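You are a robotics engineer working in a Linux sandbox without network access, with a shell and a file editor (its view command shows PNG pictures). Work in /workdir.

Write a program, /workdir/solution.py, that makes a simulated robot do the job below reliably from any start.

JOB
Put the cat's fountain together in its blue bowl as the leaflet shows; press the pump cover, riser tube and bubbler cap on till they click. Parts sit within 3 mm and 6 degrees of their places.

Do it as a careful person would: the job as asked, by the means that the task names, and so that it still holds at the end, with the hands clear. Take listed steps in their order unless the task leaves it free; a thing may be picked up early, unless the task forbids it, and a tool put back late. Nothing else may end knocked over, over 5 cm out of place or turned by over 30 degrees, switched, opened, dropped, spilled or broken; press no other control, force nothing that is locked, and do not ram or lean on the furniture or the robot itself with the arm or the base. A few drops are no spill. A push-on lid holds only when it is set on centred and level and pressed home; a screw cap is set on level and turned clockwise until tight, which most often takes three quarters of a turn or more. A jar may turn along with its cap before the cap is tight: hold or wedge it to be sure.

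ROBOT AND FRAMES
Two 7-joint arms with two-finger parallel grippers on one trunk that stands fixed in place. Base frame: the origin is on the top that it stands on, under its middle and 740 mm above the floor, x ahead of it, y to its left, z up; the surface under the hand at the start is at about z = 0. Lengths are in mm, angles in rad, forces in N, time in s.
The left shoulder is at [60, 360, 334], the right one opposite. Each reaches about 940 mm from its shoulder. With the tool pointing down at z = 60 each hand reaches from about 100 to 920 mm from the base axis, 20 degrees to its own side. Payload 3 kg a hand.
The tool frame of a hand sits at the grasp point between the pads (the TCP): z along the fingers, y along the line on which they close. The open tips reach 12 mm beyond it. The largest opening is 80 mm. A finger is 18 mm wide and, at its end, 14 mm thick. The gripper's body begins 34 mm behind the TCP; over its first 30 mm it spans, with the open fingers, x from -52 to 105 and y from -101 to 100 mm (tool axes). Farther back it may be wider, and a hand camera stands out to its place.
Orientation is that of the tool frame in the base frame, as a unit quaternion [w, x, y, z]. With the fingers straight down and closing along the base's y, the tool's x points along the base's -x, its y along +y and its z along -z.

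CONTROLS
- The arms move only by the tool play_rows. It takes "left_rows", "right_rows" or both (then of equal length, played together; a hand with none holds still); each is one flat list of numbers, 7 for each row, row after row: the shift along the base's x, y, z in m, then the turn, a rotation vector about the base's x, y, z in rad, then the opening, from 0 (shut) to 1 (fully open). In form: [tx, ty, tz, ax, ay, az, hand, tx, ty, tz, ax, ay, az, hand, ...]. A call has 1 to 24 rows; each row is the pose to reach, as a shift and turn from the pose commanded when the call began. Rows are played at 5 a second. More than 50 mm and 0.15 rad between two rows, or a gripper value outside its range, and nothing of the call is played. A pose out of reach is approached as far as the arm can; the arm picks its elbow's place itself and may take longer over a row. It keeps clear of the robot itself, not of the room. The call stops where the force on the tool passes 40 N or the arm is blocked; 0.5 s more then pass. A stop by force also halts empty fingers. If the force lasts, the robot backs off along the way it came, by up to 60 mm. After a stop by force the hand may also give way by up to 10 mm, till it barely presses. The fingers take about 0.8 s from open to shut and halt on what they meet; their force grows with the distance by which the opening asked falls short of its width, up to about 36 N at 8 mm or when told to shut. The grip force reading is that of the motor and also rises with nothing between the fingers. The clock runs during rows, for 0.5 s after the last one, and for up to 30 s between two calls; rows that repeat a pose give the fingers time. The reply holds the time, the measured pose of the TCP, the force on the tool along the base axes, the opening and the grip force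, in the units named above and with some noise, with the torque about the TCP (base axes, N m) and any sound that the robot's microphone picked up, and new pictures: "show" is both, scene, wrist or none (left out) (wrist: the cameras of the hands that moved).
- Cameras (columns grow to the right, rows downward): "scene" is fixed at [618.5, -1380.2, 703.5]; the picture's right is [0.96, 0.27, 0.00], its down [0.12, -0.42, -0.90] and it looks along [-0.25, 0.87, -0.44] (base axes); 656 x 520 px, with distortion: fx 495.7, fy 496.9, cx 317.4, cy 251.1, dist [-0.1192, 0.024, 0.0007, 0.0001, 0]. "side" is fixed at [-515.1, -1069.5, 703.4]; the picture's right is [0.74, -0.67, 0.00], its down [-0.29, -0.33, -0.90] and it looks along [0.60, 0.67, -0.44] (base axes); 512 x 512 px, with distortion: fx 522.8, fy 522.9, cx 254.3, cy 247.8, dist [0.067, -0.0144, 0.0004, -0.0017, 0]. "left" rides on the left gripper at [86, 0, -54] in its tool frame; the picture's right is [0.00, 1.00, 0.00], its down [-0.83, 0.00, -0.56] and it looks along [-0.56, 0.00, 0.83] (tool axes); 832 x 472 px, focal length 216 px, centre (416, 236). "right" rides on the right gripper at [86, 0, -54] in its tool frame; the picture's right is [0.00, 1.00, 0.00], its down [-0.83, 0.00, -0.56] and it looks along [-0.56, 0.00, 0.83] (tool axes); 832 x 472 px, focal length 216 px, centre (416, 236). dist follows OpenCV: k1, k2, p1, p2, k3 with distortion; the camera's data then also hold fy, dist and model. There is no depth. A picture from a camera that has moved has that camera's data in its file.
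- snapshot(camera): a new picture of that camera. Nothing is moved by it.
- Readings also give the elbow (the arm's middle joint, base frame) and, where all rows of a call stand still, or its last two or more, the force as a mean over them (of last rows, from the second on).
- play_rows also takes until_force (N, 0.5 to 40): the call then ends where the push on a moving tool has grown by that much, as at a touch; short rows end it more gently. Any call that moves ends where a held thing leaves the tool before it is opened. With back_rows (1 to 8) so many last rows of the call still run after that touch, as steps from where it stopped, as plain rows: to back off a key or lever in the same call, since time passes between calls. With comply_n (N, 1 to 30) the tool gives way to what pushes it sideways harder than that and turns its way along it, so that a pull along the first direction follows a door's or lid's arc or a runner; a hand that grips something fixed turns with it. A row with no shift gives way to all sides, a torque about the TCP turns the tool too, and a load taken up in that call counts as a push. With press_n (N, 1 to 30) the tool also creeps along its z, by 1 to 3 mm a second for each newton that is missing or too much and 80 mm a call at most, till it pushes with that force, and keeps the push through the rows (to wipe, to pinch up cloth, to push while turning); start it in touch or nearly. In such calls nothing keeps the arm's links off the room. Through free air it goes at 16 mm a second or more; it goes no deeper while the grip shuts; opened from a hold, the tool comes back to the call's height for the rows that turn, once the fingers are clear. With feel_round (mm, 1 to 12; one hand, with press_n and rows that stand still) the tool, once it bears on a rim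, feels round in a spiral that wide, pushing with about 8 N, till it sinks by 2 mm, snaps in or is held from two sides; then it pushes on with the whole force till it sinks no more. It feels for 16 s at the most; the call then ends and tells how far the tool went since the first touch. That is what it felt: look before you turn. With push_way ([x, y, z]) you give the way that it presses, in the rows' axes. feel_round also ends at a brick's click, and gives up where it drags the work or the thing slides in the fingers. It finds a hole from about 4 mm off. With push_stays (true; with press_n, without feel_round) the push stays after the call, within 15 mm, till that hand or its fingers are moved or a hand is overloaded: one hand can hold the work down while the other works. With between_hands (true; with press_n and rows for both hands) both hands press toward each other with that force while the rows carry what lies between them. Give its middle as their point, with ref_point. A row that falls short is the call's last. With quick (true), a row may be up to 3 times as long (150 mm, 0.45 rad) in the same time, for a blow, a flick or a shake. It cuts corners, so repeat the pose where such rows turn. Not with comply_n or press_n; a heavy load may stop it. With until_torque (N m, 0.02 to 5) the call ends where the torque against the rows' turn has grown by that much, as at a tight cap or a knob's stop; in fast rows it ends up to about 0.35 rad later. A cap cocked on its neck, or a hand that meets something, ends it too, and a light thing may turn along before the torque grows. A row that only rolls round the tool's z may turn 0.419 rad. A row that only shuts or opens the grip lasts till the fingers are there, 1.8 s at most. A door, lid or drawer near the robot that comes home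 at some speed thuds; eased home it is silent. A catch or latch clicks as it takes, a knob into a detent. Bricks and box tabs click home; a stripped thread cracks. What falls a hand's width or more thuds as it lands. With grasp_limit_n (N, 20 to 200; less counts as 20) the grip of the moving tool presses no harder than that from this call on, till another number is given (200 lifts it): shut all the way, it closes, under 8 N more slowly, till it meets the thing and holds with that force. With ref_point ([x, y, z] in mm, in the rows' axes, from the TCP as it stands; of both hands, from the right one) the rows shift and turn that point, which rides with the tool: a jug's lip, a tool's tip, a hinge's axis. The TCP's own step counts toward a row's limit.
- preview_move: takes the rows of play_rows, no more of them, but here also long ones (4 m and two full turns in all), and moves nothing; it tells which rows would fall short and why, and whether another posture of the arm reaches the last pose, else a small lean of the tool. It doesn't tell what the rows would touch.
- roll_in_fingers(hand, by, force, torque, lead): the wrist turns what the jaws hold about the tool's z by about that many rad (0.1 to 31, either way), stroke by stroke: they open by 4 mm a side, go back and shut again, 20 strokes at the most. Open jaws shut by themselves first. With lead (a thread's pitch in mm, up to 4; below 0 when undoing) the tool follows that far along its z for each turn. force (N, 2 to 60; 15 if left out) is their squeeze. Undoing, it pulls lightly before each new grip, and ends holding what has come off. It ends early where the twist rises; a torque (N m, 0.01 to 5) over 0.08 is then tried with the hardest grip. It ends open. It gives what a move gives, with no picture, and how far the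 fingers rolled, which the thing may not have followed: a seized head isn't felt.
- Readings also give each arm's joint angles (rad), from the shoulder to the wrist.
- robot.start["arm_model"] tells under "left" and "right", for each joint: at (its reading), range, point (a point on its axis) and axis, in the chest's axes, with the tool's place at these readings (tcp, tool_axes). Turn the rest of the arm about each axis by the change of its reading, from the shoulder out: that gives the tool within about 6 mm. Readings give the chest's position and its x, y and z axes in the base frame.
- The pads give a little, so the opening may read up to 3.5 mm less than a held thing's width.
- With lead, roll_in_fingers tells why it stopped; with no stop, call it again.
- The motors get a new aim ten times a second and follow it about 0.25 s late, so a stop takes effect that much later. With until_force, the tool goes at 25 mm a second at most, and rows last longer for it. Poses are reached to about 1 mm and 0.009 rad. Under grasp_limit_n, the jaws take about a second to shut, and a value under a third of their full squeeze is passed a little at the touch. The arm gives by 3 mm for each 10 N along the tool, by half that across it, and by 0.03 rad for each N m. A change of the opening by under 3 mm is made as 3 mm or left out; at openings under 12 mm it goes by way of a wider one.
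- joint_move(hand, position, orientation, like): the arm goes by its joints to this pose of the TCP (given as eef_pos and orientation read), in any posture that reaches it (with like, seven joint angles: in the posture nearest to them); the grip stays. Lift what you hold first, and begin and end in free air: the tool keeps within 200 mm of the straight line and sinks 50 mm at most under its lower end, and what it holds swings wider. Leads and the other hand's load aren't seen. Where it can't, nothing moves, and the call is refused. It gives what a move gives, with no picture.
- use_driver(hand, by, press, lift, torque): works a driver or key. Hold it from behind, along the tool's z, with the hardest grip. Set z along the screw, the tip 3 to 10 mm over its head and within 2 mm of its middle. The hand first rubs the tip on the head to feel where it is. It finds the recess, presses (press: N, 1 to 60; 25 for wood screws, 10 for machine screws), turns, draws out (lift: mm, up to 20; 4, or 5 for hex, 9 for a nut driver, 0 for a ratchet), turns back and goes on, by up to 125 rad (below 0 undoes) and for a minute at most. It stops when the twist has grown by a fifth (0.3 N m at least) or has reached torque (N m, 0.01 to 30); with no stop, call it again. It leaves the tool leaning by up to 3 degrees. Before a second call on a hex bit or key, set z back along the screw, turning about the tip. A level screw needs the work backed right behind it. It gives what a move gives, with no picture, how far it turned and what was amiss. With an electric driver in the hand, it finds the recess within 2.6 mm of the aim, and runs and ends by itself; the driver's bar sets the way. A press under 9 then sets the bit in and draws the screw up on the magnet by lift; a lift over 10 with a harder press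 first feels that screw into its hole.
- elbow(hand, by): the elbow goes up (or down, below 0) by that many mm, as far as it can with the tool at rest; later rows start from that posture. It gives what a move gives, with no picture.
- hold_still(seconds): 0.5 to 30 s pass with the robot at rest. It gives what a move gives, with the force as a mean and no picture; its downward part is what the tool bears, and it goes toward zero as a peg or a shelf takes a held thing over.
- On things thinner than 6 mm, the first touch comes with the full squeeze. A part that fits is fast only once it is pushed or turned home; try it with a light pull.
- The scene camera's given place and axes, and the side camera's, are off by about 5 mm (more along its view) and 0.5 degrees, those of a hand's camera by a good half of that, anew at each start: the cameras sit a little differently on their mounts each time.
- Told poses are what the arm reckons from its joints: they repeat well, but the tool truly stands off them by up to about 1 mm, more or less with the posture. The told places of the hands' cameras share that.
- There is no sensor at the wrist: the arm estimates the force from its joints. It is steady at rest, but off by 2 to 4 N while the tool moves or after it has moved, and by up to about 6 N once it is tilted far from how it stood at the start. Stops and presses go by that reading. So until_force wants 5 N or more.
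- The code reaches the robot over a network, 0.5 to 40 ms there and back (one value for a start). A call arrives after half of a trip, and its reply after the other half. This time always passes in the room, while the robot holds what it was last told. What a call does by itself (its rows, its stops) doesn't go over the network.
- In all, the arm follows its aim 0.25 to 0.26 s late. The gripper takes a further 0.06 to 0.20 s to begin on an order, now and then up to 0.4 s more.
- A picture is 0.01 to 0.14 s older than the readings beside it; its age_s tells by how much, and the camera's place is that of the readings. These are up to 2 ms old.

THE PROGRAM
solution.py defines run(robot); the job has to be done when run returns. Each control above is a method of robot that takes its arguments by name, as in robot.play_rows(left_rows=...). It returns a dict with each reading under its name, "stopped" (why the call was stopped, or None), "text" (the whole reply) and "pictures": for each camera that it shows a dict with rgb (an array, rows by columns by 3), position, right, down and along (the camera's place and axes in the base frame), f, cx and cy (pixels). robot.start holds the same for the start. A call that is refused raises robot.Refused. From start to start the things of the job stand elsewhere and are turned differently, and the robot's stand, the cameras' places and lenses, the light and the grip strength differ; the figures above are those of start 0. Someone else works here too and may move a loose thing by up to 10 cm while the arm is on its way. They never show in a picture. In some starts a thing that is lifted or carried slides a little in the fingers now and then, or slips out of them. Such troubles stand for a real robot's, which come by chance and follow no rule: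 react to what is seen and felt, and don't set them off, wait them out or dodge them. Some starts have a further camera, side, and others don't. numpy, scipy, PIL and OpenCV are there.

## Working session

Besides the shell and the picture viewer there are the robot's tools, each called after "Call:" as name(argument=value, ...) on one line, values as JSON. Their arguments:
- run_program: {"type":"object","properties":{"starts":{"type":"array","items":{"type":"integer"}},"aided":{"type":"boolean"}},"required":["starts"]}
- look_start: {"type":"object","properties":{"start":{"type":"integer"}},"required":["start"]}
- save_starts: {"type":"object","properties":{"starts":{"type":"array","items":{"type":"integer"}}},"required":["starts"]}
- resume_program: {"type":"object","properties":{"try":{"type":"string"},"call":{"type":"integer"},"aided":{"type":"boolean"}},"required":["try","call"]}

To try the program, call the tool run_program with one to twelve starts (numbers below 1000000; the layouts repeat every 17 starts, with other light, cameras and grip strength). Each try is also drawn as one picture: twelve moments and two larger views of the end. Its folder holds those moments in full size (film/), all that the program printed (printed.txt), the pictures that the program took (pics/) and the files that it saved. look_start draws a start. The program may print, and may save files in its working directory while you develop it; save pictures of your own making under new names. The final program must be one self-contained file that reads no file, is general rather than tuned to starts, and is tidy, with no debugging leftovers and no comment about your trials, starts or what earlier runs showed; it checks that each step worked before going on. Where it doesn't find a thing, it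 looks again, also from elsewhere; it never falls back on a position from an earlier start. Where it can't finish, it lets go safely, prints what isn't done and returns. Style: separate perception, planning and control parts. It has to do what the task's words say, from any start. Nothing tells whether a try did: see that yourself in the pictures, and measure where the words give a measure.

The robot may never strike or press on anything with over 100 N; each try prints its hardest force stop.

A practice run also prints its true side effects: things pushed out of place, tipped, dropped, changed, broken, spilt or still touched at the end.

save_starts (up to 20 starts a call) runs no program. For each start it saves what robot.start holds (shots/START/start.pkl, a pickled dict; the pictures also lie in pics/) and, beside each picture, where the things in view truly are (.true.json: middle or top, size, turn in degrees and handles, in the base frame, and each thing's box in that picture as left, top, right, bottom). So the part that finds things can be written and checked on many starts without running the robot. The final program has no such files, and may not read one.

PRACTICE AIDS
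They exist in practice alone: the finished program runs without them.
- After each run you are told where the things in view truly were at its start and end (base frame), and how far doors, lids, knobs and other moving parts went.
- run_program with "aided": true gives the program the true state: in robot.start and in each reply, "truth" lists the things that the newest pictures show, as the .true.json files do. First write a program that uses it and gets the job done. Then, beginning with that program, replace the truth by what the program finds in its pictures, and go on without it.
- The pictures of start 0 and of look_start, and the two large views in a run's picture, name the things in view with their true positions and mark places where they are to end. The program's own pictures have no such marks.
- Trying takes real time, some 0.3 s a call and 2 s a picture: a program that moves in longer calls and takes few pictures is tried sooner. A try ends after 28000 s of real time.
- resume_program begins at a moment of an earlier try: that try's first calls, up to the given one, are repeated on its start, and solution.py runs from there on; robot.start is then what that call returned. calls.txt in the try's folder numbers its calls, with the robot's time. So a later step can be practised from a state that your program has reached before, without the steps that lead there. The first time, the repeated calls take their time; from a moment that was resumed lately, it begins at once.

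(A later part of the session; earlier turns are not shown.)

```bash
cd /workdir && cat src/c1_view.py src/c2_fit.py src/c3_survey.py
```

```text
# ======================================================================================
# Perception
# ======================================================================================

def sample(image, pixels):
    """Values of an image at an array of (column, row) places."""
    flat = pixels.reshape(-1, 2).astype(np.float32)
    padded = np.vstack([flat, np.zeros((-len(flat) % 1000, 2), np.float32)]).reshape(-1, 1000, 2)
    values = cv2.remap(image, padded, None, cv2.INTER_CUBIC, borderMode=cv2.BORDER_REPLICATE)
    return values.reshape(-1, image.shape[2])[:len(flat)].reshape(pixels.shape[:-1] + (-1,))


class View:
    """One picture of a hand camera, with the state of the hand that took it."""
    LAST_FREE_ROW = 412
    GRIPPER_BODY = np.s_[-30:-8, 250:-250]

    def __init__(self, picture, tool, opening, mount):
        axes = np.column_stack([picture["right"], picture["down"], picture["along"]])
        self.told = Pose(np.array(picture["position"], float), Rotation.from_matrix(axes).as_matrix())
        self.camera = self.told.carrying(mount)
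        self.tool, self.opening = tool, opening
        self.focal, self.centre = picture["f"], np.array([picture["cx"], picture["cy"]]) - 0.5
        self.rgb = picture["rgb"].astype(np.float32)
        self.light = self.rgb ** 2
        smooth = cv2.GaussianBlur(self.rgb, (0, 0), 0.7)
        across, down = cv2.Sobel(smooth, -1, 1, 0) / 8, cv2.Sobel(smooth, -1, 0, 1) / 8
        energy = (across ** 2 + down ** 2).sum(-1)
        doubled_angle = ((across + 1j * down) ** 2).sum(-1)
        self.edge_field = (doubled_angle / (energy + 0.6 * cv2.blur(energy, (5, 5)) + 6)).astype(np.complex64)
        self.tint = None

    def likeness(self, colour):
        """For each pixel, how near it comes to a colour: from 0 to 1."""
        if self.tint is None:
            smooth = cv2.GaussianBlur(self.rgb, (0, 0), 0.8) + 8
            red, green, blue = np.log(smooth / np.median(smooth[self.GRIPPER_BODY], axis=(0, 1))).transpose(2, 0, 1)
            self.tint = np.dstack([red - green, blue - green, (red + green + blue) / 3])
        middle, spread = np.float32(colour)
        return np.exp(-0.5 * (((self.tint - middle) / spread) ** 2).sum(-1))

    def read(self, image, pixels):
        """The values of an image of the picture's size at the nearest pixels."""
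        columns = np.clip(pixels[..., 0] + 0.5, 0, image.shape[1] - 1).astype(int)
        rows = np.clip(pixels[..., 1] + 0.5, 0, image.shape[0] - 1).astype(int)
        return image[rows, columns]

    def pixels(self, points_in_camera):
        return points_in_camera[..., :2] / np.maximum(points_in_camera[..., 2:], 1) * self.focal + self.centre

    def project(self, points):
        return self.pixels(self.camera.to_inner(points))

    def in_frame(self, pixels):
        return ((pixels > 3) & (pixels < (self.rgb.shape[1] - 4, self.LAST_FREE_ROW))).all(-1)

    def in_sight(self, points, solids=()):
        """Which points are in the picture, hidden neither by the fingers nor by any (shape, pose)."""
        seen = self.in_frame(self.project(points))
        ranges = np.linalg.norm(points - self.camera.at, axis=1)
        rays = (points - self.camera.at) / ranges[:, None]
        eye, slopes = self.tool.to_inner(self.camera.at), rays @ self.tool.axes + 1e-9
        for low, high in FINGER_BOXES:
            box = np.array([low, high]) + (0, self.opening / 2, 0) + [[-1.5], [1.5]]
            for corners in (box, box * (1, -1, 1)):
                crossings = (corners[:, None] - eye) / slopes
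                seen &= crossings.min(0).max(1) > np.minimum(crossings.max(0).min(1), ranges)
        for shape, pose in solids:
            size = np.hypot(shape.radius, shape.height / 2)
            middle = pose.to_outer(shape.height / 2 * UP) - self.camera.at
            near = seen & (np.linalg.norm(np.cross(rays, middle), axis=1) < size)
            steps = np.minimum((rays[near] @ middle)[:, None] + np.arange(-size, size, 1.0), ranges[near, None] - 0.3)
            along = np.float32(rays[near] @ pose.axes)[:, None] * np.maximum(steps, 0, dtype=np.float32)[..., None]
            seen[near] = ~shape.contains(np.float32(pose.to_inner(self.camera.at)) + along).any(1)
        return seen

    def edges_of(self, shape, pose, others=(), spacing=3.0):
        """The visible edge points of a shape, some pixels apart, and their tangents; in its frame."""
        eye = pose.to_inner(self.camera.at)
        points, tangents = shape.edges(eye, spacing * np.linalg.norm(eye) / self.focal)
        solids = [(shape, pose)] + [(other.kind.shape.body, other.pose) for other in others]
        seen = self.in_sight(pose.to_outer(points), solids)
        return points[seen], tangents[seen]

    def normals(self, points, tangents):
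        """The pixels of edge points, and the direction across the edge there."""
        pixels = self.project(points)
        along = unit(self.project(points + 0.1 * tangents) - pixels)
        return pixels, along[:, ::-1] * (1, -1)

    def edge_match(self, pixels, normals):
        """How well the picture has edges at these pixels, across these normals: from -1 to 1."""
        return (self.read(self.edge_field, pixels) * (normals @ (1, -1j)) ** 2).real

    def nearest_edges(self, pixels, normals, reach):
        """How far along each normal the likeliest edge lies, and how distinct it is (0 to 1)."""
        offsets = np.arange(-reach - 1, reach + 1.01, 0.25)
        line = pixels[:, None] + normals[:, None] * offsets[:, None]
        light = sum(sample(self.light, line + k * normals[:, None, ::-1] * (1, -1)) for k in (-1, 0, 1)) / 3
        level = np.sqrt(np.maximum(light, 1)).mean(axis=1, keepdims=True)
        contrast = np.linalg.norm((light[:, 4:] - light[:, :-4]) / (2 * level + 10), axis=-1)
        before, peak, after = contrast[:, :-2], contrast[:, 1:-1], contrast[:, 2:]
        offsets = offsets[3:-3]
        merit = peak * ((peak > before) & (peak >= after)) * np.exp(-(offsets / reach) ** 2)
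        best = np.arange(len(pixels)), merit.argmax(1)
        nudge = (after - before)[best] / np.maximum(2 * (2 * peak - before - after)[best], 1e-6)
        distinct = peak[best] ** 2 / (peak[best] ** 2 + 50) * (merit[best] > 0)
        return offsets[best[1]] + 0.25 * np.clip(nudge, -1, 1), distinct


def nudged(pose, change):
    """A pose after a shift (mm) and a turn (hundredths of a rad) in its own axes."""
    return pose.carrying(Pose(change[:3], Rotation.from_rotvec(change[3:] / 100).as_matrix()))


def best_shift(views, shape, pose, spans, others):
    """The best edge match among the shifts of a pose along the base's axes: (match, pose)."""
    nearest = min(np.linalg.norm(pose.at - view.camera.at) / view.focal for view in views)
    volume = np.prod([2 * span for span in spans if span])
    step = max(1.2 * nearest, (volume / 6000) ** (1 / max(np.count_nonzero(spans), 1)))
    ticks = [step * np.arange(-int(span / step), int(span / step) + 1) for span in spans]
    shifts = np.stack(np.meshgrid(*ticks), -1).reshape(-1, 3)
    total, count = np.zeros(len(shifts)), 8
    for view in views:
        points, tangents = view.edges_of(shape, pose, others, spacing=4.0)
        every = len(points) // 250 + 1
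        points, tangents = pose.to_outer(points[::every]), tangents[::every] @ pose.axes.T
        moved = np.float32(view.camera.to_inner(points)) + np.float32(shifts @ view.camera.axes)[:, None]
        total += view.edge_match(view.pixels(moved), view.normals(points, tangents)[1]).sum(axis=1)
        count += len(points)
    return total.max() / count, pose.shifted(shifts[total.argmax()])


def best_turn(views, shape, pose):
    """The pose, turned about its own axis to where the shape's features match best."""
    turns = turn_about(2, np.arange(0, shape.period, 0.6 / shape.radius))
    total = np.zeros(len(turns))
    for view in views:
        points, tangents = shape.edges(pose.to_inner(view.camera.at), 2.0 + shape.radius / 50)
        for k, turn in enumerate(turns):
            turned = pose.to_outer(points @ turn.T)
            pixels, normals = view.normals(turned, tangents @ (pose.axes @ turn).T)
            total[k] += view.edge_match(pixels, normals)[view.in_sight(turned)].sum()
    return Pose(pose.at, pose.axes @ turns[total.argmax()])


def settle(views, shape, place, spread, others=(), reaches=(3.0, 2.0, 1.5)):
    """Fit numbers so that the edges of a shape lie on those in the pictures.

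    place(numbers, view) gives the poses of the camera and of the shape.  The numbers start at
    zero, with the given spread.  Returns them, and the share of edge points that fit.
    """
    numbers, stiffness = np.zeros(len(spread)), np.diag(np.maximum(spread, 1e-3) ** -2.0)
    for reach in reaches:
        found = []
        for view in views:
            view.camera, pose = place(numbers, view)
            points, tangents = view.edges_of(shape, pose, others, spacing=2.0)
            if len(points) < 12:
                continue
            pixels, normals = view.normals(pose.to_outer(points), tangents @ pose.axes.T)
            tries = [place(numbers + step, view) for step in 0.01 * np.eye(len(spread))]
            moved = np.array([view.pixels(camera.to_inner(pose.to_outer(points))) for camera, pose in tries])
            found.append((((moved - pixels) * normals).sum(-1).T / 0.01, *view.nearest_edges(pixels, normals, reach)))
        if not found:
            return numbers, 0.0
        slopes, offsets, weights = map(np.concatenate, zip(*found))
        change = np.zeros(len(spread))
        for _ in range(6):
            trust = weights / (1 + (4 * (slopes @ change - offsets) / reach) ** 2)
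            change = np.linalg.solve(slopes.T @ (slopes * trust[:, None]) + stiffness,
                                     slopes.T @ (trust * offsets) - stiffness @ numbers)
        numbers = numbers + change
    return numbers, float((weights * (np.abs(slopes @ change - offsets) < 0.7)).sum() / (len(weights) + 4))


def sight(views, guess, spans, spread, others=(), any_turn=False):
    """Search for a thing round its guessed pose, then fit it closely.

    spans is how far to search along the base's axes; spread is the trust in the outcome
    of that search: three shifts and two tilts, along and about those axes.
    """
    shape = guess.kind.shape
    pose = best_shift(views, shape.body if any_turn else shape, guess.pose, spans, others)[1]
    if any_turn and shape.period:
        pose = best_shift(views, shape, best_turn(views, shape, pose), np.minimum(spans, 2.0), others)[1]

    def placed(numbers):
        spin = numbers[5] * pose.axes[:, 2]
        return pose.moved(numbers[:3], (np.r_[numbers[3:5], 0] + spin) / 100)

    numbers, support = settle(views, shape, lambda numbers, view: (view.camera, placed(numbers)),
                              np.r_[spread, 10 if shape.period else 0], others)
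    return Thing(guess.kind, placed(numbers), support)


def calibrate(views, bowl):
    """The camera's true pose in its told one, and the bowl, from several views of the empty bowl."""
    loosely = [sight([view], bowl, (12, 12, 9), (3, 3, 3, 2, 2)).pose for view in views]
    marks = np.array([(0, 0, 6), (0, 0, 60)])
    spread = np.array([3, 3, 4, 0.6, 0.6, 0.6, 10, 10])

    def place(numbers, view):
        return nudged(view.told, numbers[:6]), bowl.pose.shifted(np.r_[numbers[6:], 0])

    def misfit(numbers):
        gaps = [camera.to_inner(pose.to_outer(marks)) - view.camera.to_inner(seen.to_outer(marks))
                for view, seen in zip(views, loosely) for camera, pose in [place(numbers, view)]]
        return np.r_[np.ravel(gaps) / 0.4, numbers / spread]

    rough = least_squares(misfit, np.zeros(8), loss="soft_l1").x
    fine, support = settle(views, BOWL.shape, lambda numbers, view: place(rough + numbers, view), spread / 5)
    return nudged(Pose(np.zeros(3)), (rough + fine)[:6]), Thing(BOWL, place(rough + fine, views[0])[1], support)


def agreed(fits):
    """Of the fits to single pictures, the best pair that tells the same place, as one thing."""
    def backing(fit):
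        return max((other.support for other in fits
                    if other is not fit and np.linalg.norm(other.middle - fit.middle) < 5), default=0.0)

    best = max(fits, key=lambda fit: fit.support + 0.9 * backing(fit))
    return replace(best, support=(best.support + backing(best)) / 2)


class Survey:
    """Finds things on the table in several pictures from above."""
    STEP = 5.0
    FOUND = 0.5
    SURE = 0.7

    def __init__(self, views, foot):
        self.views = views
        eyes = np.array([view.camera.at[:2] for view in views])
        ticks = [np.arange(low, high, self.STEP) for low, high in zip(eyes.min(0) - 240, eyes.max(0) + 260)]
        self.places = np.stack(np.meshgrid(*ticks, [0.0], indexing="ij"), -1)[:, :, 0]
        self.wood = [view.likeness(WOOD) for view in views]
        self.bare = self._map(self.wood) > 0.3
        paper = ~self.bare & (self._map([view.likeness(WHITE) for view in views]) > 0.3)
        paper &= self.places[..., 0] > foot[0] + 200
        long_edge = minimum_filter(paper, (1, int(230 / self.STEP)), mode="constant")
        self.leaflet_x = self.places[long_edge, 0].min(initial=ticks[0][-1]) - self.STEP
        self.room = np.minimum(apart(self.places, foot) - 65, self.leaflet_x - self.places[..., 0])

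    def _map(self, images):
        """For each place on the table, the highest value in the pictures that show it."""
        places = self.places.reshape(-1, 3)
        values = [view.read(image, view.project(places)) * view.in_sight(places)
                  for view, image in zip(self.views, images)]
        return np.max(values, axis=0).reshape(self.places.shape[:2])

    def is_bare(self, place, radius, but):
        """Whether the table was seen bare round a place, apart from where the given things stood."""
        near = apart(self.places, place) < radius
        for thing in but:
            near &= apart(self.places, thing.middle) > thing.kind.shape.radius + 12
        return not near.any() or self.bare[near].mean() > 0.9

    def _colour_scores(self, kind):
        """How much each place looks like a thing of this colour with wood round it."""
        inside = np.vstack([circle(radius - 2.5, share * top, 6) for radius, top in kind.bulk for share in (0.2, 0.8)])
        outside = circle(kind.shape.radius + 14, 0)
        scores = []
        for view, wood in zip(self.views, self.wood):
            within, around = (view.read(image, view.project(self.places[..., None, :] + points)).mean(-1)
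                              for image, points in ((view.likeness(kind.colour), inside), (wood, outside)))
            scores.append(within * (0.25 + around) * view.in_frame(view.project(self.places)))
        return gaussian_filter(np.sort(scores, axis=0)[-3:].mean(axis=0), kind.shape.radius / 4 / self.STEP)

    def _nearest_views(self, place, known):
        """The three nearest views, those with a free line of sight first."""
        solids = [(other.kind.shape.body, other.pose) for other in known]
        return sorted(self.views, key=lambda view: np.linalg.norm(view.camera.at - place)
                      - 400 * view.in_sight(place + circle(15, 8), solids).mean())[:3]

    def _candidates(self, kind, known, wanted):
        """Upright things of a kind that the pictures bear out, each with its merit."""
        radius = kind.shape.radius
        scores = self._colour_scores(kind) * (self.room > radius - 5)
        for other in known:
            scores *= apart(self.places, other.middle) > other.kind.shape.radius + radius - 12
        peaks = (scores == maximum_filter(scores, int(3 + radius / 4))) & (scores > 0.2 * scores.max())
        found = []
        for score, place in sorted(zip(scores[peaks], self.places[peaks]), key=lambda peak: -peak[0])[:14]:
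            span = 9 + radius / 5
            thing = agreed([sight([view], Thing(kind, upright(place)), (span, span, 0), (2, 2, 0, 0, 0), known, True)
                            for view in self._nearest_views(place, known)])
            if thing.support > self.FOUND:
                found.append((thing.support + 0.5 * min(score, 0.5), thing))
            if sum(other.support > self.SURE for _, other in found) >= wanted:
                break
        return found

    def find(self, kinds, known):
        """As many as can be found of the listed kinds of thing, the large ones first."""
        found, missing = [], list(kinds)
        for least, most in ((90, np.inf), (50, 90), (0, 50)):
            group = [kind for kind in dict.fromkeys(kinds) if least < kind.shape.radius <= most]
            offers = [offer for kind in group for offer in self._candidates(kind, known + found, kinds.count(kind))]
            for _, thing in sorted(offers, key=lambda offer: -offer[0]):
                if thing.kind in missing and not any(thing.overlaps(other) for other in found):
                    found.append(thing)
                    missing.remove(thing.kind)
        return found
```

```bash
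cd /workdir && cat src/d_plan.py
```

```text
# ======================================================================================
# Planning
# ======================================================================================

class Kinematics:
    """Closed-form kinematics of one arm; its posture is left free by sampling the last joint."""
    UPPER_ARM = np.array([82.5, 0.0, 316.0])
    FOREARM = np.array([-82.5, 0.0, 384.0])
    WRIST_TO_TCP = np.array([-88.0, 0.0, 207.0])

    def __init__(self, model, chest):
        self.shoulder = np.add(model["point"][0], chest)
        self.low, self.high = np.array(model["range"]).T
        self.signs = np.ones(7)
        self.signs[::2] = np.sign(model["axis"][0][2])

    def links(self, joints):
        """Axes and origin of the seven links, for an array of postures."""
        angles = np.asarray(joints, float) * self.signs
        axes = [turn_about(2, angles[..., 0])]
        for k in range(1, 7):
            axes.append(axes[-1] @ turn_about(1 if k % 2 else 2, angles[..., k]))
        elbow = self.shoulder + axes[2] @ self.UPPER_ARM
        wrist = elbow + axes[3] @ self.FOREARM
        shoulder = np.broadcast_to(self.shoulder, elbow.shape)
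        tcp = wrist + axes[5] @ self.WRIST_TO_TCP
        return list(zip(axes, [shoulder, shoulder, elbow, elbow, wrist, wrist, tcp]))

    def tool(self, joints):
        axes, at = self.links(joints)[-1]
        return Pose(at, axes)

    def room_in_joints(self, joints):
        return np.minimum(joints - self.low, self.high - joints).min(axis=-1)

    def postures(self, pose, samples=160):
        """Postures within the joint ranges that bring the tool to a pose."""
        q7 = np.linspace(self.low[6], self.high[6], samples) * self.signs[6]
        wrist_axes = pose.axes @ turn_about(2, -q7)
        to_shoulder = self.shoulder - pose.at + wrist_axes @ self.WRIST_TO_TCP
        seen = np.einsum("nji,nj->ni", wrist_axes, to_shoulder)
        upper, fore = np.linalg.norm(self.UPPER_ARM), np.linalg.norm(self.FOREARM)
        kink = np.arctan2(*self.UPPER_ARM[::2]) - np.arctan2(*self.FOREARM[::2])
        found = []
        with np.errstate(invalid="ignore"):
            q4 = kink + np.arccos(((seen ** 2).sum(1) - upper ** 2 - fore ** 2) / (2 * upper * fore))
            wanted = -(turn_about(1, -q4) @ self.UPPER_ARM + self.FOREARM)
            spread = np.arccos(wanted[:, 2] / np.hypot(seen[:, 0], seen[:, 2]))
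            for wrist_side in (1, -1):
                q6 = np.arctan2(-seen[:, 0], seen[:, 2]) + wrist_side * spread
                q6 = (q6 + np.pi / 2) % (2 * np.pi) - np.pi / 2
                bent = np.einsum("nij,nj->ni", turn_about(1, q6), seen)
                q5 = np.angle(np.exp(1j * (np.arctan2(wanted[:, 1], wanted[:, 0])
                                           - np.arctan2(bent[:, 1], bent[:, 0]))))
                arm = wrist_axes @ turn_about(1, -q6) @ turn_about(2, -q5) @ turn_about(1, -q4)
                for side in (1, -1):
                    q1 = np.arctan2(side * arm[:, 1, 2], side * arm[:, 0, 2])
                    q2 = side * np.arccos(arm[:, 2, 2])
                    q3 = np.arctan2(side * arm[:, 2, 1], -side * arm[:, 2, 0])
                    found.append(np.c_[q1, q2, q3, q4, q5, q6, q7] * self.signs)
        found = np.vstack(found)
        return found[self.room_in_joints(found) > 0]


HAND_POINTS = np.vstack([
    box_edges((-19, -102, -115), (19, 102, -36), 14),
    *(np.linspace((x, -102, -36), (x, 102, -36), 48) for x in (-19, 19)),
    *(np.linspace((x, 0, -36), (x, 0, -115), 18) for x in (-19, 19)),
    box_edges((-53, -16, -85), (-28, 16, -46), 7),
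    box_edges((-13, -13, -13), (13, 13, 13), 7) @ turn_about(1, 0.593) + (93, 0, -66),
    np.linspace((30, 0, -90), (78, 0, -66), 12),
])
FINGER_POINTS = np.vstack([box_edges(low, high, 8) for low, high in FINGER_BOXES])

# Balls that cover the arm: link, centre in the link's frame, radius.
ARM_BALLS = np.array([
    (0, 0, 0, -160, 62), (0, 0, -10, -110, 62), (0, 0, -45, -60, 60), (0, 0, -72, 0, 64),
    (1, 0, 72, 0, 64), (1, 0, 45, 60, 60), (1, 0, 10, 110, 60), (1, 0, 0, 170, 60),
    (2, -82, 0, -100, 56), (2, -55, 30, -50, 56), (2, 0, 55, 0, 58),
    (3, 0, -55, 0, 58), (3, -55, -30, 55, 56), (3, -82, 0, 100, 56),
    (4, 0, 0, -230, 57), (4, 0, 30, -190, 46), (4, 0, 75, -130, 36), (4, 0, 85, -70, 38),
    (4, 0, 80, 0, 54), (4, 0, 35, 0, 54),
    (5, 0, -5, 0, 54), (5, -45, 0, 0, 54), (5, -88, 0, -30, 52), (5, -88, 0, 20, 50),
    (6, 0, 0, -140, 50), (6, 0, -70, -132, 28)], float)


def hand_points(opening):
    """Points on the gripper, in the tool frame."""
    finger = FINGER_POINTS + (0, opening / 2, 0)
    return np.vstack([HAND_POINTS, finger, finger * (1, -1, 1)])


def arm_balls(kinematics, joints):
    links = kinematics.links(joints)
    return np.stack([links[int(link)][0] @ centre + links[int(link)][1]
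                     for link, *centre, _ in ARM_BALLS], axis=-2)


def solid(x, y, radius, top, bottom=-100.0):
    """An upright cylinder, as a row of the obstacle table."""
    return x, y, -1000.0, radius, bottom, top


def gap_to_rings(points, rings):
    """Distance from each point to the nearest upright ring (x, y, inner, outer, bottom, top)."""
    x, y, inner, outer, bottom, top = np.asarray(rings, np.float32).T
    points = points.astype(np.float32)[..., None, :]
    out = np.hypot(points[..., 0] - x, points[..., 1] - y)
    across = np.maximum(inner - out, out - outer)
    upward = np.maximum(bottom - points[..., 2], points[..., 2] - top)
    gaps = np.hypot(np.maximum(across, 0), np.maximum(upward, 0))
    return (gaps + np.minimum(np.maximum(across, upward), 0)).min(axis=-1)


@dataclass
class Surroundings:
    """What an arm must keep clear of, and the shape that it has meanwhile."""
    rings: list
    leaflet_x: float
    other_arm: np.ndarray
    hand: np.ndarray
    travel_gap: float = 25.0


class Planner:
    """Postures and collision-free ways for one arm."""
    LEAFLET_HEIGHT = 270.0
    LEAFLET_NORMAL = np.array([-0.87, 0.0, 0.49])
    MAST = [solid(0, 0, 60, 130), solid(-40, 0, 50, 400), solid(-100, 0, 50, 950)]

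    def __init__(self, kinematics):
        self.kinematics = kinematics
        x, y, _ = kinematics.shoulder
        self.foot = [solid(x + 5.5, y + 6.2, 96.5, 161, 32), solid(x, y, 80, 40),
                     solid(x - 60, y, 100, 100)]
        self.random = np.random.default_rng(0)

    def _gap_to_room(self, points, around):
        leaflet = np.maximum((points - (around.leaflet_x, 0, 0)) @ self.LEAFLET_NORMAL,
                             points[..., 2] - self.LEAFLET_HEIGHT)
        things = gap_to_rings(points, around.rings + self.MAST)
        return np.minimum(np.minimum(things, leaflet), points[..., 2])

    def hand_gaps(self, poses, around):
        """For each tool pose, the hand's gap to the room and to the arm's foot."""
        points = np.stack([pose.to_outer(around.hand) for pose in poses])
        return self._gap_to_room(points, around).min(1), gap_to_rings(points, self.foot).min(1)

    def arm_gaps(self, joints, around):
        """For each posture, the gap of the links to all else, and of the hand to the upper arm."""
        balls, radii, link = arm_balls(self.kinematics, joints), ARM_BALLS[:, 4], ARM_BALLS[:, 0]
        axes, at = self.kinematics.links(joints)[-1]
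        hand = around.hand[::4] @ axes.transpose(0, 2, 1) + at[:, None]
        outer, wrist, root = link >= 2, link >= 5, link <= 1

        def between(points, sizes, centres, centre_sizes):
            spans = np.linalg.norm(points[:, :, None] - centres[..., None, :, :], axis=-1)
            return (spans - centre_sizes - np.reshape(sizes, (-1, 1))).min(axis=(1, 2))

        return np.min([
            (self._gap_to_room(balls[:, outer], around) - radii[outer]).min(1),
            (gap_to_rings(balls[:, outer], self.foot) - radii[outer]).min(1),
            between(balls[:, wrist], radii[wrist], balls[:, root], radii[root]) - 10,
            between(hand, 0, balls[:, root], radii[root]) - 10,
            between(balls[:, outer], radii[outer], around.other_arm, 110.0),
        ], axis=0)

    def gaps(self, joints, around):
        """For each posture, the smallest gap of all."""
        axes, at = self.kinematics.links(joints)[-1]
        points = around.hand @ axes.transpose(0, 2, 1) + at[:, None]
        return np.min([self._gap_to_room(points, around).min(1),
                       gap_to_rings(points, self.foot).min(1),
                       self.arm_gaps(joints, around)], axis=0)

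    def posture_for(self, poses, around, near):
        """The best posture at the first pose from which the arm can follow the others.

        Returns its merit and its joints, or None.
        """
        chain = [self.kinematics.postures(poses[0])]
        steady = np.ones(len(chain[0]), bool)
        for pose in poses[1:]:
            options = self.kinematics.postures(pose)
            if not len(options) or not len(chain[0]):
                return None
            change = np.linalg.norm(chain[-1][:, None] - options, axis=-1)
            steady &= change.min(1) < 0.8
            chain.append(options[change.argmin(1)])
        chain = np.stack(chain, 1)[steady]
        room = self.kinematics.room_in_joints(chain).min(1)
        merit = (100 * np.minimum(room, 0.25) - 10 * np.abs(chain[:, 0, 1])
                 - np.linalg.norm((chain[:, 0] - near) * (4, 4, 4, 4, 5, 4, 1), axis=1))
        best = [k for k in np.argsort(-merit)[:60:2] if room[k] > 0.02]
        if not best:
            return None
        gaps = self.arm_gaps(chain[best].reshape(-1, 7), around).reshape(len(best), -1).min(1)
        merit = np.where(gaps > 0, merit[best] + 0.7 * np.minimum(gaps, 30), -np.inf)
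        k = merit.argmax()
        return (merit[k], chain[best[k], 0]) if gaps[k] > 0 else None

    def best_path(self, paths, around, near, least_gap=1.5):
        """Among several paths of the tool, the best that is clear: (its index, the first posture)."""
        found = []
        for index, path in enumerate(paths):
            room, foot = (gaps.min() for gaps in self.hand_gaps(path, around))
            choice = room >= least_gap and foot >= 1.0 and self.posture_for(path, around, near)
            if choice:
                found.append((choice[0] + 1.5 * min(room, 15) + min(foot, 10), index, choice[1]))
        return max(found)[1:] if found else None

    def route(self, start, goal, around, level=False):
        """Postures to pass on a clear way between two postures, or None.

        With level, the tool keeps its lean and stays low, so that what it holds remains upright.
        """
        nodes = np.array([start, goal])
        ends = [self.kinematics.tool(joints) for joints in nodes]
        end_gaps = self.gaps(nodes, around)
        ceiling = max(pose.at[2] for pose in ends) + 80

        def clear(way):
            axes, at = self.kinematics.links(way)[-1]
            if level and (at[:, 2].max() > ceiling or (axes[:, 2] @ ends[0].axes[2]).min() < 0.9):
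                return False
            leeway = 40 * np.abs(way[:, None] - nodes[:2]).max(-1) + end_gaps - 2
            return (self.gaps(way, around) >= np.minimum(leeway.min(1), around.travel_gap)).all()

        verdicts = {}
        for _ in range(5):
            way = self._shortest_way(nodes, clear, verdicts)
            if way:
                return way
            more = [self._level_posture(start, goal, *ends) if level else self._any_posture(start, goal)
                    for _ in range(40)]
            nodes = np.vstack([nodes, *(joints for joints in more if joints is not None and clear(joints[None]))])
        return None

    def _any_posture(self, start, goal):
        joints = start + self.random.random() * (goal - start)
        joints += self.random.normal(size=7) * self.random.uniform(0.1, 0.7)
        return np.clip(joints, self.kinematics.low + 0.08, self.kinematics.high - 0.08)

    def _level_posture(self, start, goal, first, last):
        share = np.clip(self.random.uniform(-0.2, 1.2), 0, 1)
        between = start + share * (goal - start)
        at = first.at + share * (last.at - first.at)
        at[:2] += self.random.normal(size=2) * self.random.uniform(0, 70)
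        at[2] = self.random.uniform(at[2], max(first.at[2], last.at[2]) + 45)
        turn = heading_of(self.kinematics.tool(between).axes) - heading_of(first.axes) + 0.3 * self.random.normal()
        options = self.kinematics.postures(Pose(at, turn_about(2, turn) @ first.axes), 60)
        options = options[self.kinematics.room_in_joints(options) > 0.04]
        return options[np.linalg.norm(options - between, axis=1).argmin()] if len(options) else None

    def _shortest_way(self, nodes, clear, verdicts):
        """The shortest clear way from the first node to the second; steps are checked only as needed."""
        tools = self.kinematics.links(nodes)[-1][1]
        lengths = (0.3 + np.linalg.norm((nodes[:, None] - nodes) * (1, 1, 1, 1, 1, 1, 0.3), axis=-1) ** 1.3
                   + np.linalg.norm(tools[:, None] - tools, axis=-1) / 200)
        for _ in range(200):
            for step in (step for step, good in verdicts.items() if not good):
                lengths[step] = lengths[step[::-1]] = np.inf
            before, way = dijkstra(lengths, indices=1, return_predecessors=True)[1], [0]
            if before[0] < 0:
                return None
            while way[-1] != 1:
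                way.append(before[way[-1]])
            for step in zip(way, way[1:]):
                if step not in verdicts:
                    a, b = nodes[list(step)]
                    verdicts[step] = all(clear(np.linspace(a, b, count))
                                         for count in (5, int(np.abs(a - b).max() / 0.03) + 2))
                if not verdicts[step]:
                    break
            else:
                return list(nodes[way[1:]])
        return None
```

```bash
cd /workdir && cat src/d2_handling.py src/e_control.py build.py dev/p1.py dev/p2.py
```

```text
def rings_of(thing):
    """Upright rings and cylinders that cover a thing."""
    kind, (x, y, z) = thing.kind, thing.pose.at
    if kind is BOWL:
        return [(x, y, 86.8, 92, -100, 60), (x, y, 77.8, 92, -100, 36), solid(x, y, 80, 6), solid(x, y, 19.5, 12)]
    if thing.tilt < 0.2:
        return [solid(x, y, radius, z + top) for radius, top in kind.bulk]
    radius, length = kind.shape.radius, kind.shape.height
    stations = thing.pose.to_outer(np.linspace(0, length, int(length / radius) + 2)[:, None] * UP)
    return [solid(x, y, radius, z + radius * np.sin(thing.tilt)) for x, y, z in stations]


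@dataclass
class Table:
    """What stands where."""
    bowl: Thing
    stand: Thing
    leaflet_x: float
    loose: list = field(default_factory=list)
    fitted: list = field(default_factory=list)

    def things(self, without=None):
        return [thing for thing in (self.bowl, self.stand, *self.fitted, *self.loose) if thing is not without]

    def installed(self, kind):
        return next(thing for thing in self.fitted if thing.kind is kind)

    def move_bowl(self, bowl):
        """Note a new place of the bowl; what is fitted in it goes along."""
        shift = (bowl.pose.at - self.bowl.pose.at) * (1, 1, 0)
        self.bowl, *self.fitted = (replace(thing, pose=thing.pose.shifted(shift)) for thing in [self.bowl, *self.fitted])

    def seat_of(self, part):
        """Where a part belongs; the holder's wells go to the left and right, as in the leaflet."""
        if part is not CARTRIDGE:
            return upright(self.bowl.pose.at + part.seat * UP, np.pi / 2)
        holder = self.installed(HOLDER).pose
        wells = [holder.to_outer(side * WELL_AT.at) * (1, 1, 0) + part.seat * UP for side in (1, -1)]
        return upright(next(well for well in wells if all(
            apart(well, thing.middle) > 20 for thing in self.fitted if thing.kind is CARTRIDGE)))


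@dataclass
class Station:
    """Where a part is taken or set down: its frame, and the posture at a height above that."""
    frame: Pose
    rise: float
    joints: np.ndarray


@dataclass
class Transfer:
    """One grip on a part, from one station to another."""
    grip: Pose
    take: Station
    put: Station


class Handling:
    """Chooses grips and stations."""
    TURNS = np.radians(np.arange(0, 360, 15))
    STAND_LEEWAY = 44.0

    def __init__(self, planner, table, other_arm):
        self.planner, self.table, self.other_arm = planner, table, other_arm
        self.stand_home = table.stand.pose.at

    def around(self, opening, without=None, held=None):
        """The surroundings of the open hand, or of the hand with a thing that is given in the tool frame."""
        hand = hand_points(opening)
        if held:
            skin = np.vstack([circle(radius, z, 16) for radius, top in held.kind.bulk for z in (0, top)])
            hand = np.vstack([hand, held.pose.to_outer(skin)])
        rings = [ring for thing in self.table.things(without) for ring in rings_of(thing)]
        return Surroundings(rings, self.table.leaflet_x, self.other_arm, hand)

    def _station(self, frames, grip, rise, around, near):
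        heights = np.linspace(rise, 0, int(rise / 25) + 2)
        paths = [[frame.shifted(z * UP).carrying(grip) for z in heights] for frame in frames]
        best = self.planner.best_path(paths, around, near)
        return best and Station(frames[best[0]], rise, best[1])

    def _take(self, thing, pose, turns, grip, near):
        frames = [pose.carrying(upright((0, 0, 0), turn)) for turn in turns]
        part = thing.kind
        return self._station(frames, grip, part.rise, self.around(part.opening, thing), near)

    def _put(self, thing, seat, turns, grip, near):
        part = thing.kind
        passed = [other.pose.at[2] + other.kind.shape.height for other in self.table.fitted
                  if apart(other.middle, seat.at) < 20]
        rise = max(BOWL.shape.height, part.entry, *passed) + 7 - part.seat
        frames = [seat.carrying(upright((0, 0, 0), turn)) for turn in turns]
        return self._station(frames, grip, rise, self.around(part.width + 8, thing), near)

    def fitting(self, thing, near):
        """A transfer of an upright part to its seat, or None."""
        part, seat = thing.kind, self.table.seat_of(thing.kind)
        inward = self.table.bowl.pose.at - seat.at
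        for grip in map(part.grip, part.leans):
            turns = list(np.arctan2(inward[1], inward[0]) + np.radians([0, 10, -10, 20, -20])
                         if part is CARTRIDGE else self.TURNS)
            while put := self._put(thing, seat, turns, grip, near):
                turn = yaw_of(put.frame) - yaw_of(seat)
                if take := self._take(thing, thing.pose, [turn, turn + np.pi] if part is HOLDER else self.TURNS,
                                      grip, put.joints):
                    return Transfer(grip, take, put)
                turns = [other for other in turns if part is HOLDER and np.cos(other - turn) < 0.999]
        return None

    def _free(self, thing, places, margin):
        """Whether a part, with its stand if it has one, has room at all of these places."""
        carried = [thing, self.table.stand] if thing.kind is IMPELLER else [thing]
        rings = [ring for other in self.table.things() if other not in carried for ring in rings_of(other)]
        radius = max(other.kind.shape.radius for other in carried)
        return gap_to_rings(places * (1, 1, 0) + 3 * UP, rings + self.planner.foot[1:]).min() > radius + margin

    def _handy_spots(self, thing, reaches, near, is_bare):
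        """Free spots, the nearest first, from which a part can be taken with its own grip."""
        part = thing.kind
        for reach in reaches:
            for spot in thing.middle * (1, 1, 0) + circle(reach, thing.pose.at[2] * (thing.tilt < 0.2), 16):
                beside = [upright(spot + shift) for shift in circle(4, 0, 3)]
                if self._free(thing, spot[None], 5) and is_bare(spot, part.shape.radius + 10) and any(
                        all(self._take(thing, pose, self.TURNS, grip, near) for pose in beside)
                        for grip in map(part.grip, part.leans)):
                    yield spot

    def drawing_out(self, thing, near, is_bare):
        """A short, low transfer of a part that stands too close to something to take it as it must be held."""
        part = thing.kind
        spots = (spot for spot in self._handy_spots(thing, (12, 22, 32, 42, 55, 70, 90, 120), near, is_bare)
                 if self._free(thing, np.linspace(thing.pose.at, spot, 9)[1:], 1.5))
        if part is IMPELLER:
            spots = (spot for spot in spots if apart(spot, self.stand_home) < self.STAND_LEEWAY)
        around = self.around(part.opening, thing)
        for spot in islice(spots, 12):
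            way = np.linspace(thing.pose.at, spot, 3)
            way = [way[0] + part.rise * UP, *way, spot + part.rise * UP]
            for grip in map(part.grip, (10, 20, 27, 33, 38, 43, -50, -56)):
                best = self.planner.best_path([[upright(at, turn).carrying(grip) for at in way] for turn in self.TURNS],
                                              around, near)
                if best:
                    take, put = (upright(at, self.TURNS[best[0]]) for at in (thing.pose.at, spot))
                    return Transfer(grip, Station(take, part.rise, best[1]), Station(put, part.rise, best[1]))
        return None


# ======================================================================================
# Control
# ======================================================================================

class Arm:
    """Moves one arm and keeps its latest readings."""

    def __init__(self, robot, side, readings):
        self.robot, self.side, self.readings = robot, side, readings
        self.kinematics = Kinematics(robot.start["arm_model"][side], robot.start["chest position"])
        self.opening = self.width

    def _reading(self, name):
        return np.array(self.readings[f"{self.side}_{name}"], float)

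    @property
    def joints(self):
        return self._reading("joint angles")

    @property
    def width(self):
        return float(self._reading("grip_width"))

    @property
    def force(self):
        return self._reading("force")

    @property
    def pose(self):
        turn = Rotation.from_quat(np.roll(self._reading("orientation"), -1))
        return Pose(self._reading("eef_pos"), turn.as_matrix())

    def _rows(self, poses):
        here, grip = self.pose, float(np.clip(self.opening / FULL_OPENING, 0, 1))
        rows = [np.r_[shift / 1000, turn, grip] for shift, turn in map(here.step_to, poses)]
        return {f"{self.side}_rows": np.concatenate(rows).tolist()}

    def _note(self, reply):
        self.readings.update(reply)
        return reply

    def play(self, poses, **options):
        """Lead the tool through poses, one row each."""
        return self._note(self.robot.play_rows(**self._rows(poses), **options))

    def can_follow(self, poses):
        """Whether the arm can follow these poses from its present posture."""
        return "fall short" not in self.robot.preview_move(**self._rows(poses))["text"]

    def move_straight(self, pose, spacing=20.0, **options):
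        return self.play(self.pose.line_to(pose, spacing), **options)

    def move_joints(self, joints):
        """Go straight in joint space, in pieces short enough to keep the way known."""
        start = self.joints
        pieces = int(np.abs(joints - start)[:6].max() / 1.0) + 1
        for posture in np.linspace(start, joints, pieces + 1)[1:]:
            pose = self.kinematics.tool(posture)
            turn = np.roll(Rotation.from_matrix(pose.axes).as_quat(), 1)
            reply = self._note(self.robot.joint_move(
                hand=self.side, position=pose.at.tolist(), orientation=turn.tolist(),
                like=posture.tolist()))
            if reply["stopped"]:
                raise Trouble(f"the {self.side} arm was stopped on its way: {reply['stopped']}")

    def set_opening(self, opening, **options):
        self.opening = opening
        return self.play([self.pose], **options)

    def snapshot(self):
        return self.robot.snapshot(camera=self.side)["pictures"][self.side]
import sys,glob
fs=sorted(glob.glob('src/*.py'))+sys.argv[1:]
open('solution.py','w').write(''.join(open(f).read() for f in fs))
exec(open('dev/core.py').read())
from tools_truth import *
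PN={p.name:p for p in STEPS}
def world(s):
    st=start(s);K=Kinematics(st['arm_model']['right'],st['chest position']);KL=Kinematics(st['arm_model']['left'],st['chest position'])
    T=[t for t in truth(s) if 'size' in t];U=[]
    for t in T:
        if not any(u['name']==t['name'] and np.linalg.norm(np.subtract(u['centre'],t['centre']))<9 for u in U): U.append(t)
    at=lambda t:np.r_[t['centre'][:2],t['foot_top_z'][0]];g=lambda n:[t for t in U if t['name']==n][0]
    tb=Table(Thing(BOWL,upright(at(g('fountain bowl')))),Thing(STAND,upright(at(g('impeller'))*[1,1,0])),505,[Thing(PN[t['name']],upright(at(t),np.radians(-65))) for t in U if t['name'] in PN])
    P=Planner(K);return tb,P,Handling(P,tb,arm_balls(KL,np.array([0,0,0,2,0,1,0.]))),K
def lean_of(g): return np.degrees(np.arctan2(g.axes[0,2],-g.axes[2,2]))
if __name__=='__main__':
  for s in map(int,sys.argv[1:]):
    tb,P,H,K=world(s);near=np.array([0,0,0,2.8,2.7,-.3,0]);out=[];t0=time.time()
    for p in STEPS:
        th=[t for t in tb.loose if t.kind is p]
        if not th: out.append(p.name+' ABSENT');tb.fitted.append(Thing(p,tb.seat_of(p)));continue
        th=th[0];tr=H.fitting(th,near);n=p.name.split()[-1][:4]
        if not tr:
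            d=H.drawing_out(th,near,lambda *a:True)
            if not d: out.append(n+' R%d NO-DRAW'%apart(th.pose.at,np.array([65.5,-353.8,0])))
            else:
                out.append(n+' draw l%d d%d'%(round(lean_of(d.grip)),apart(d.put.frame.at,th.pose.at)));tb.loose.remove(th);th=Thing(p,d.put.frame);tb.loose.append(th)
                if p is IMPELLER: tb.stand=Thing(STAND,upright(th.pose.at*[1,1,0]))
                tr=H.fitting(th,near)
                if not tr: out.append('NOFIT')
        if tr:
            near=tr.put.joints
            if round(lean_of(tr.grip))!=p.leans[0]: out.append(n+' l%d'%round(lean_of(tr.grip)))
        seat=tb.seat_of(p);tb.loose.remove(th);tb.fitted.append(Thing(p,seat))
    print(s,round(time.time()-t0),out,flush=True)
exec(open('dev/p1.py').read().split("if __name__")[0])
def mk(lean,off,tips,side=0,roll=0):
    l=np.radians(lean);return Pose(np.array([-off*np.sign(lean),side,tips+11*np.cos(l)+9*abs(np.sin(l))]),tool_axes(0,l,np.radians(roll)))
TURN=np.radians(np.arange(0,360,5))
for s,p in [(1,MOTOR),(3,MOTOR),(14,MOTOR),(16,MOTOR),(4,IMPELLER),(14,IMPELLER),(16,IMPELLER)][int(sys.argv[1])::2]:
    tb,P,H,K=world(s);th=[t for t in tb.loose if t.kind is p][0]
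    if p is IMPELLER: tb.loose=[t for t in tb.loose if t.kind is not MOTOR]
    out=[f'{s} {p.name} {th.pose.at}']
    for label,sides,rolls,only in (('grip',(0,),(0,),0),('drag',(p.width/2-37,37-p.width/2),(0,),0),('roll',(0,),(-10,10),0),('bowl+44',(0,),(0,),44),('bowl+90',(0,),(0,),90)):
      R=[]
      for side in sides:
       ar=H.around(80 if side else p.width+10,th)
       if only: ar.rings=rings_of(Thing(BOWL,tb.bowl.pose.shifted((only,0,0))))+ar.rings[4:]
       ar.rings=[r for r in ar.rings if np.hypot(r[0]-th.pose.at[0],r[1]-th.pose.at[1])<r[3]+170]
       for roll in rolls:
        for off in (4,8):
         for tips in ((8,13) if p is MOTOR else (13,18.5)):
          for lean in (25,29,33,37,41,45,-48,-54,-60):
            g=mk(lean,off,tips,side,roll);poses=[upright(th.pose.at,t).carrying(g) for t in TURN];room,foot=P.hand_gaps(poses,ar);m=np.where(foot>.3,room,-99);k=m.argmax()
            if m[k]>0: R.append((round(float(m[k]),1),round(float(foot[k]),1),'off',off,'tips',tips,'lean',lean,'h',int(np.degrees(TURN[k])),side,roll,'ik' if P.posture_for([poses[k]],ar,np.zeros(7)) else 'NOIK'))
      out.append('   %s %s'%(label,' | '.join(' '.join(map(str,r)) for r in sorted(R)[::-1][:2])))
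    print('\n'.join(out),flush=True)
```

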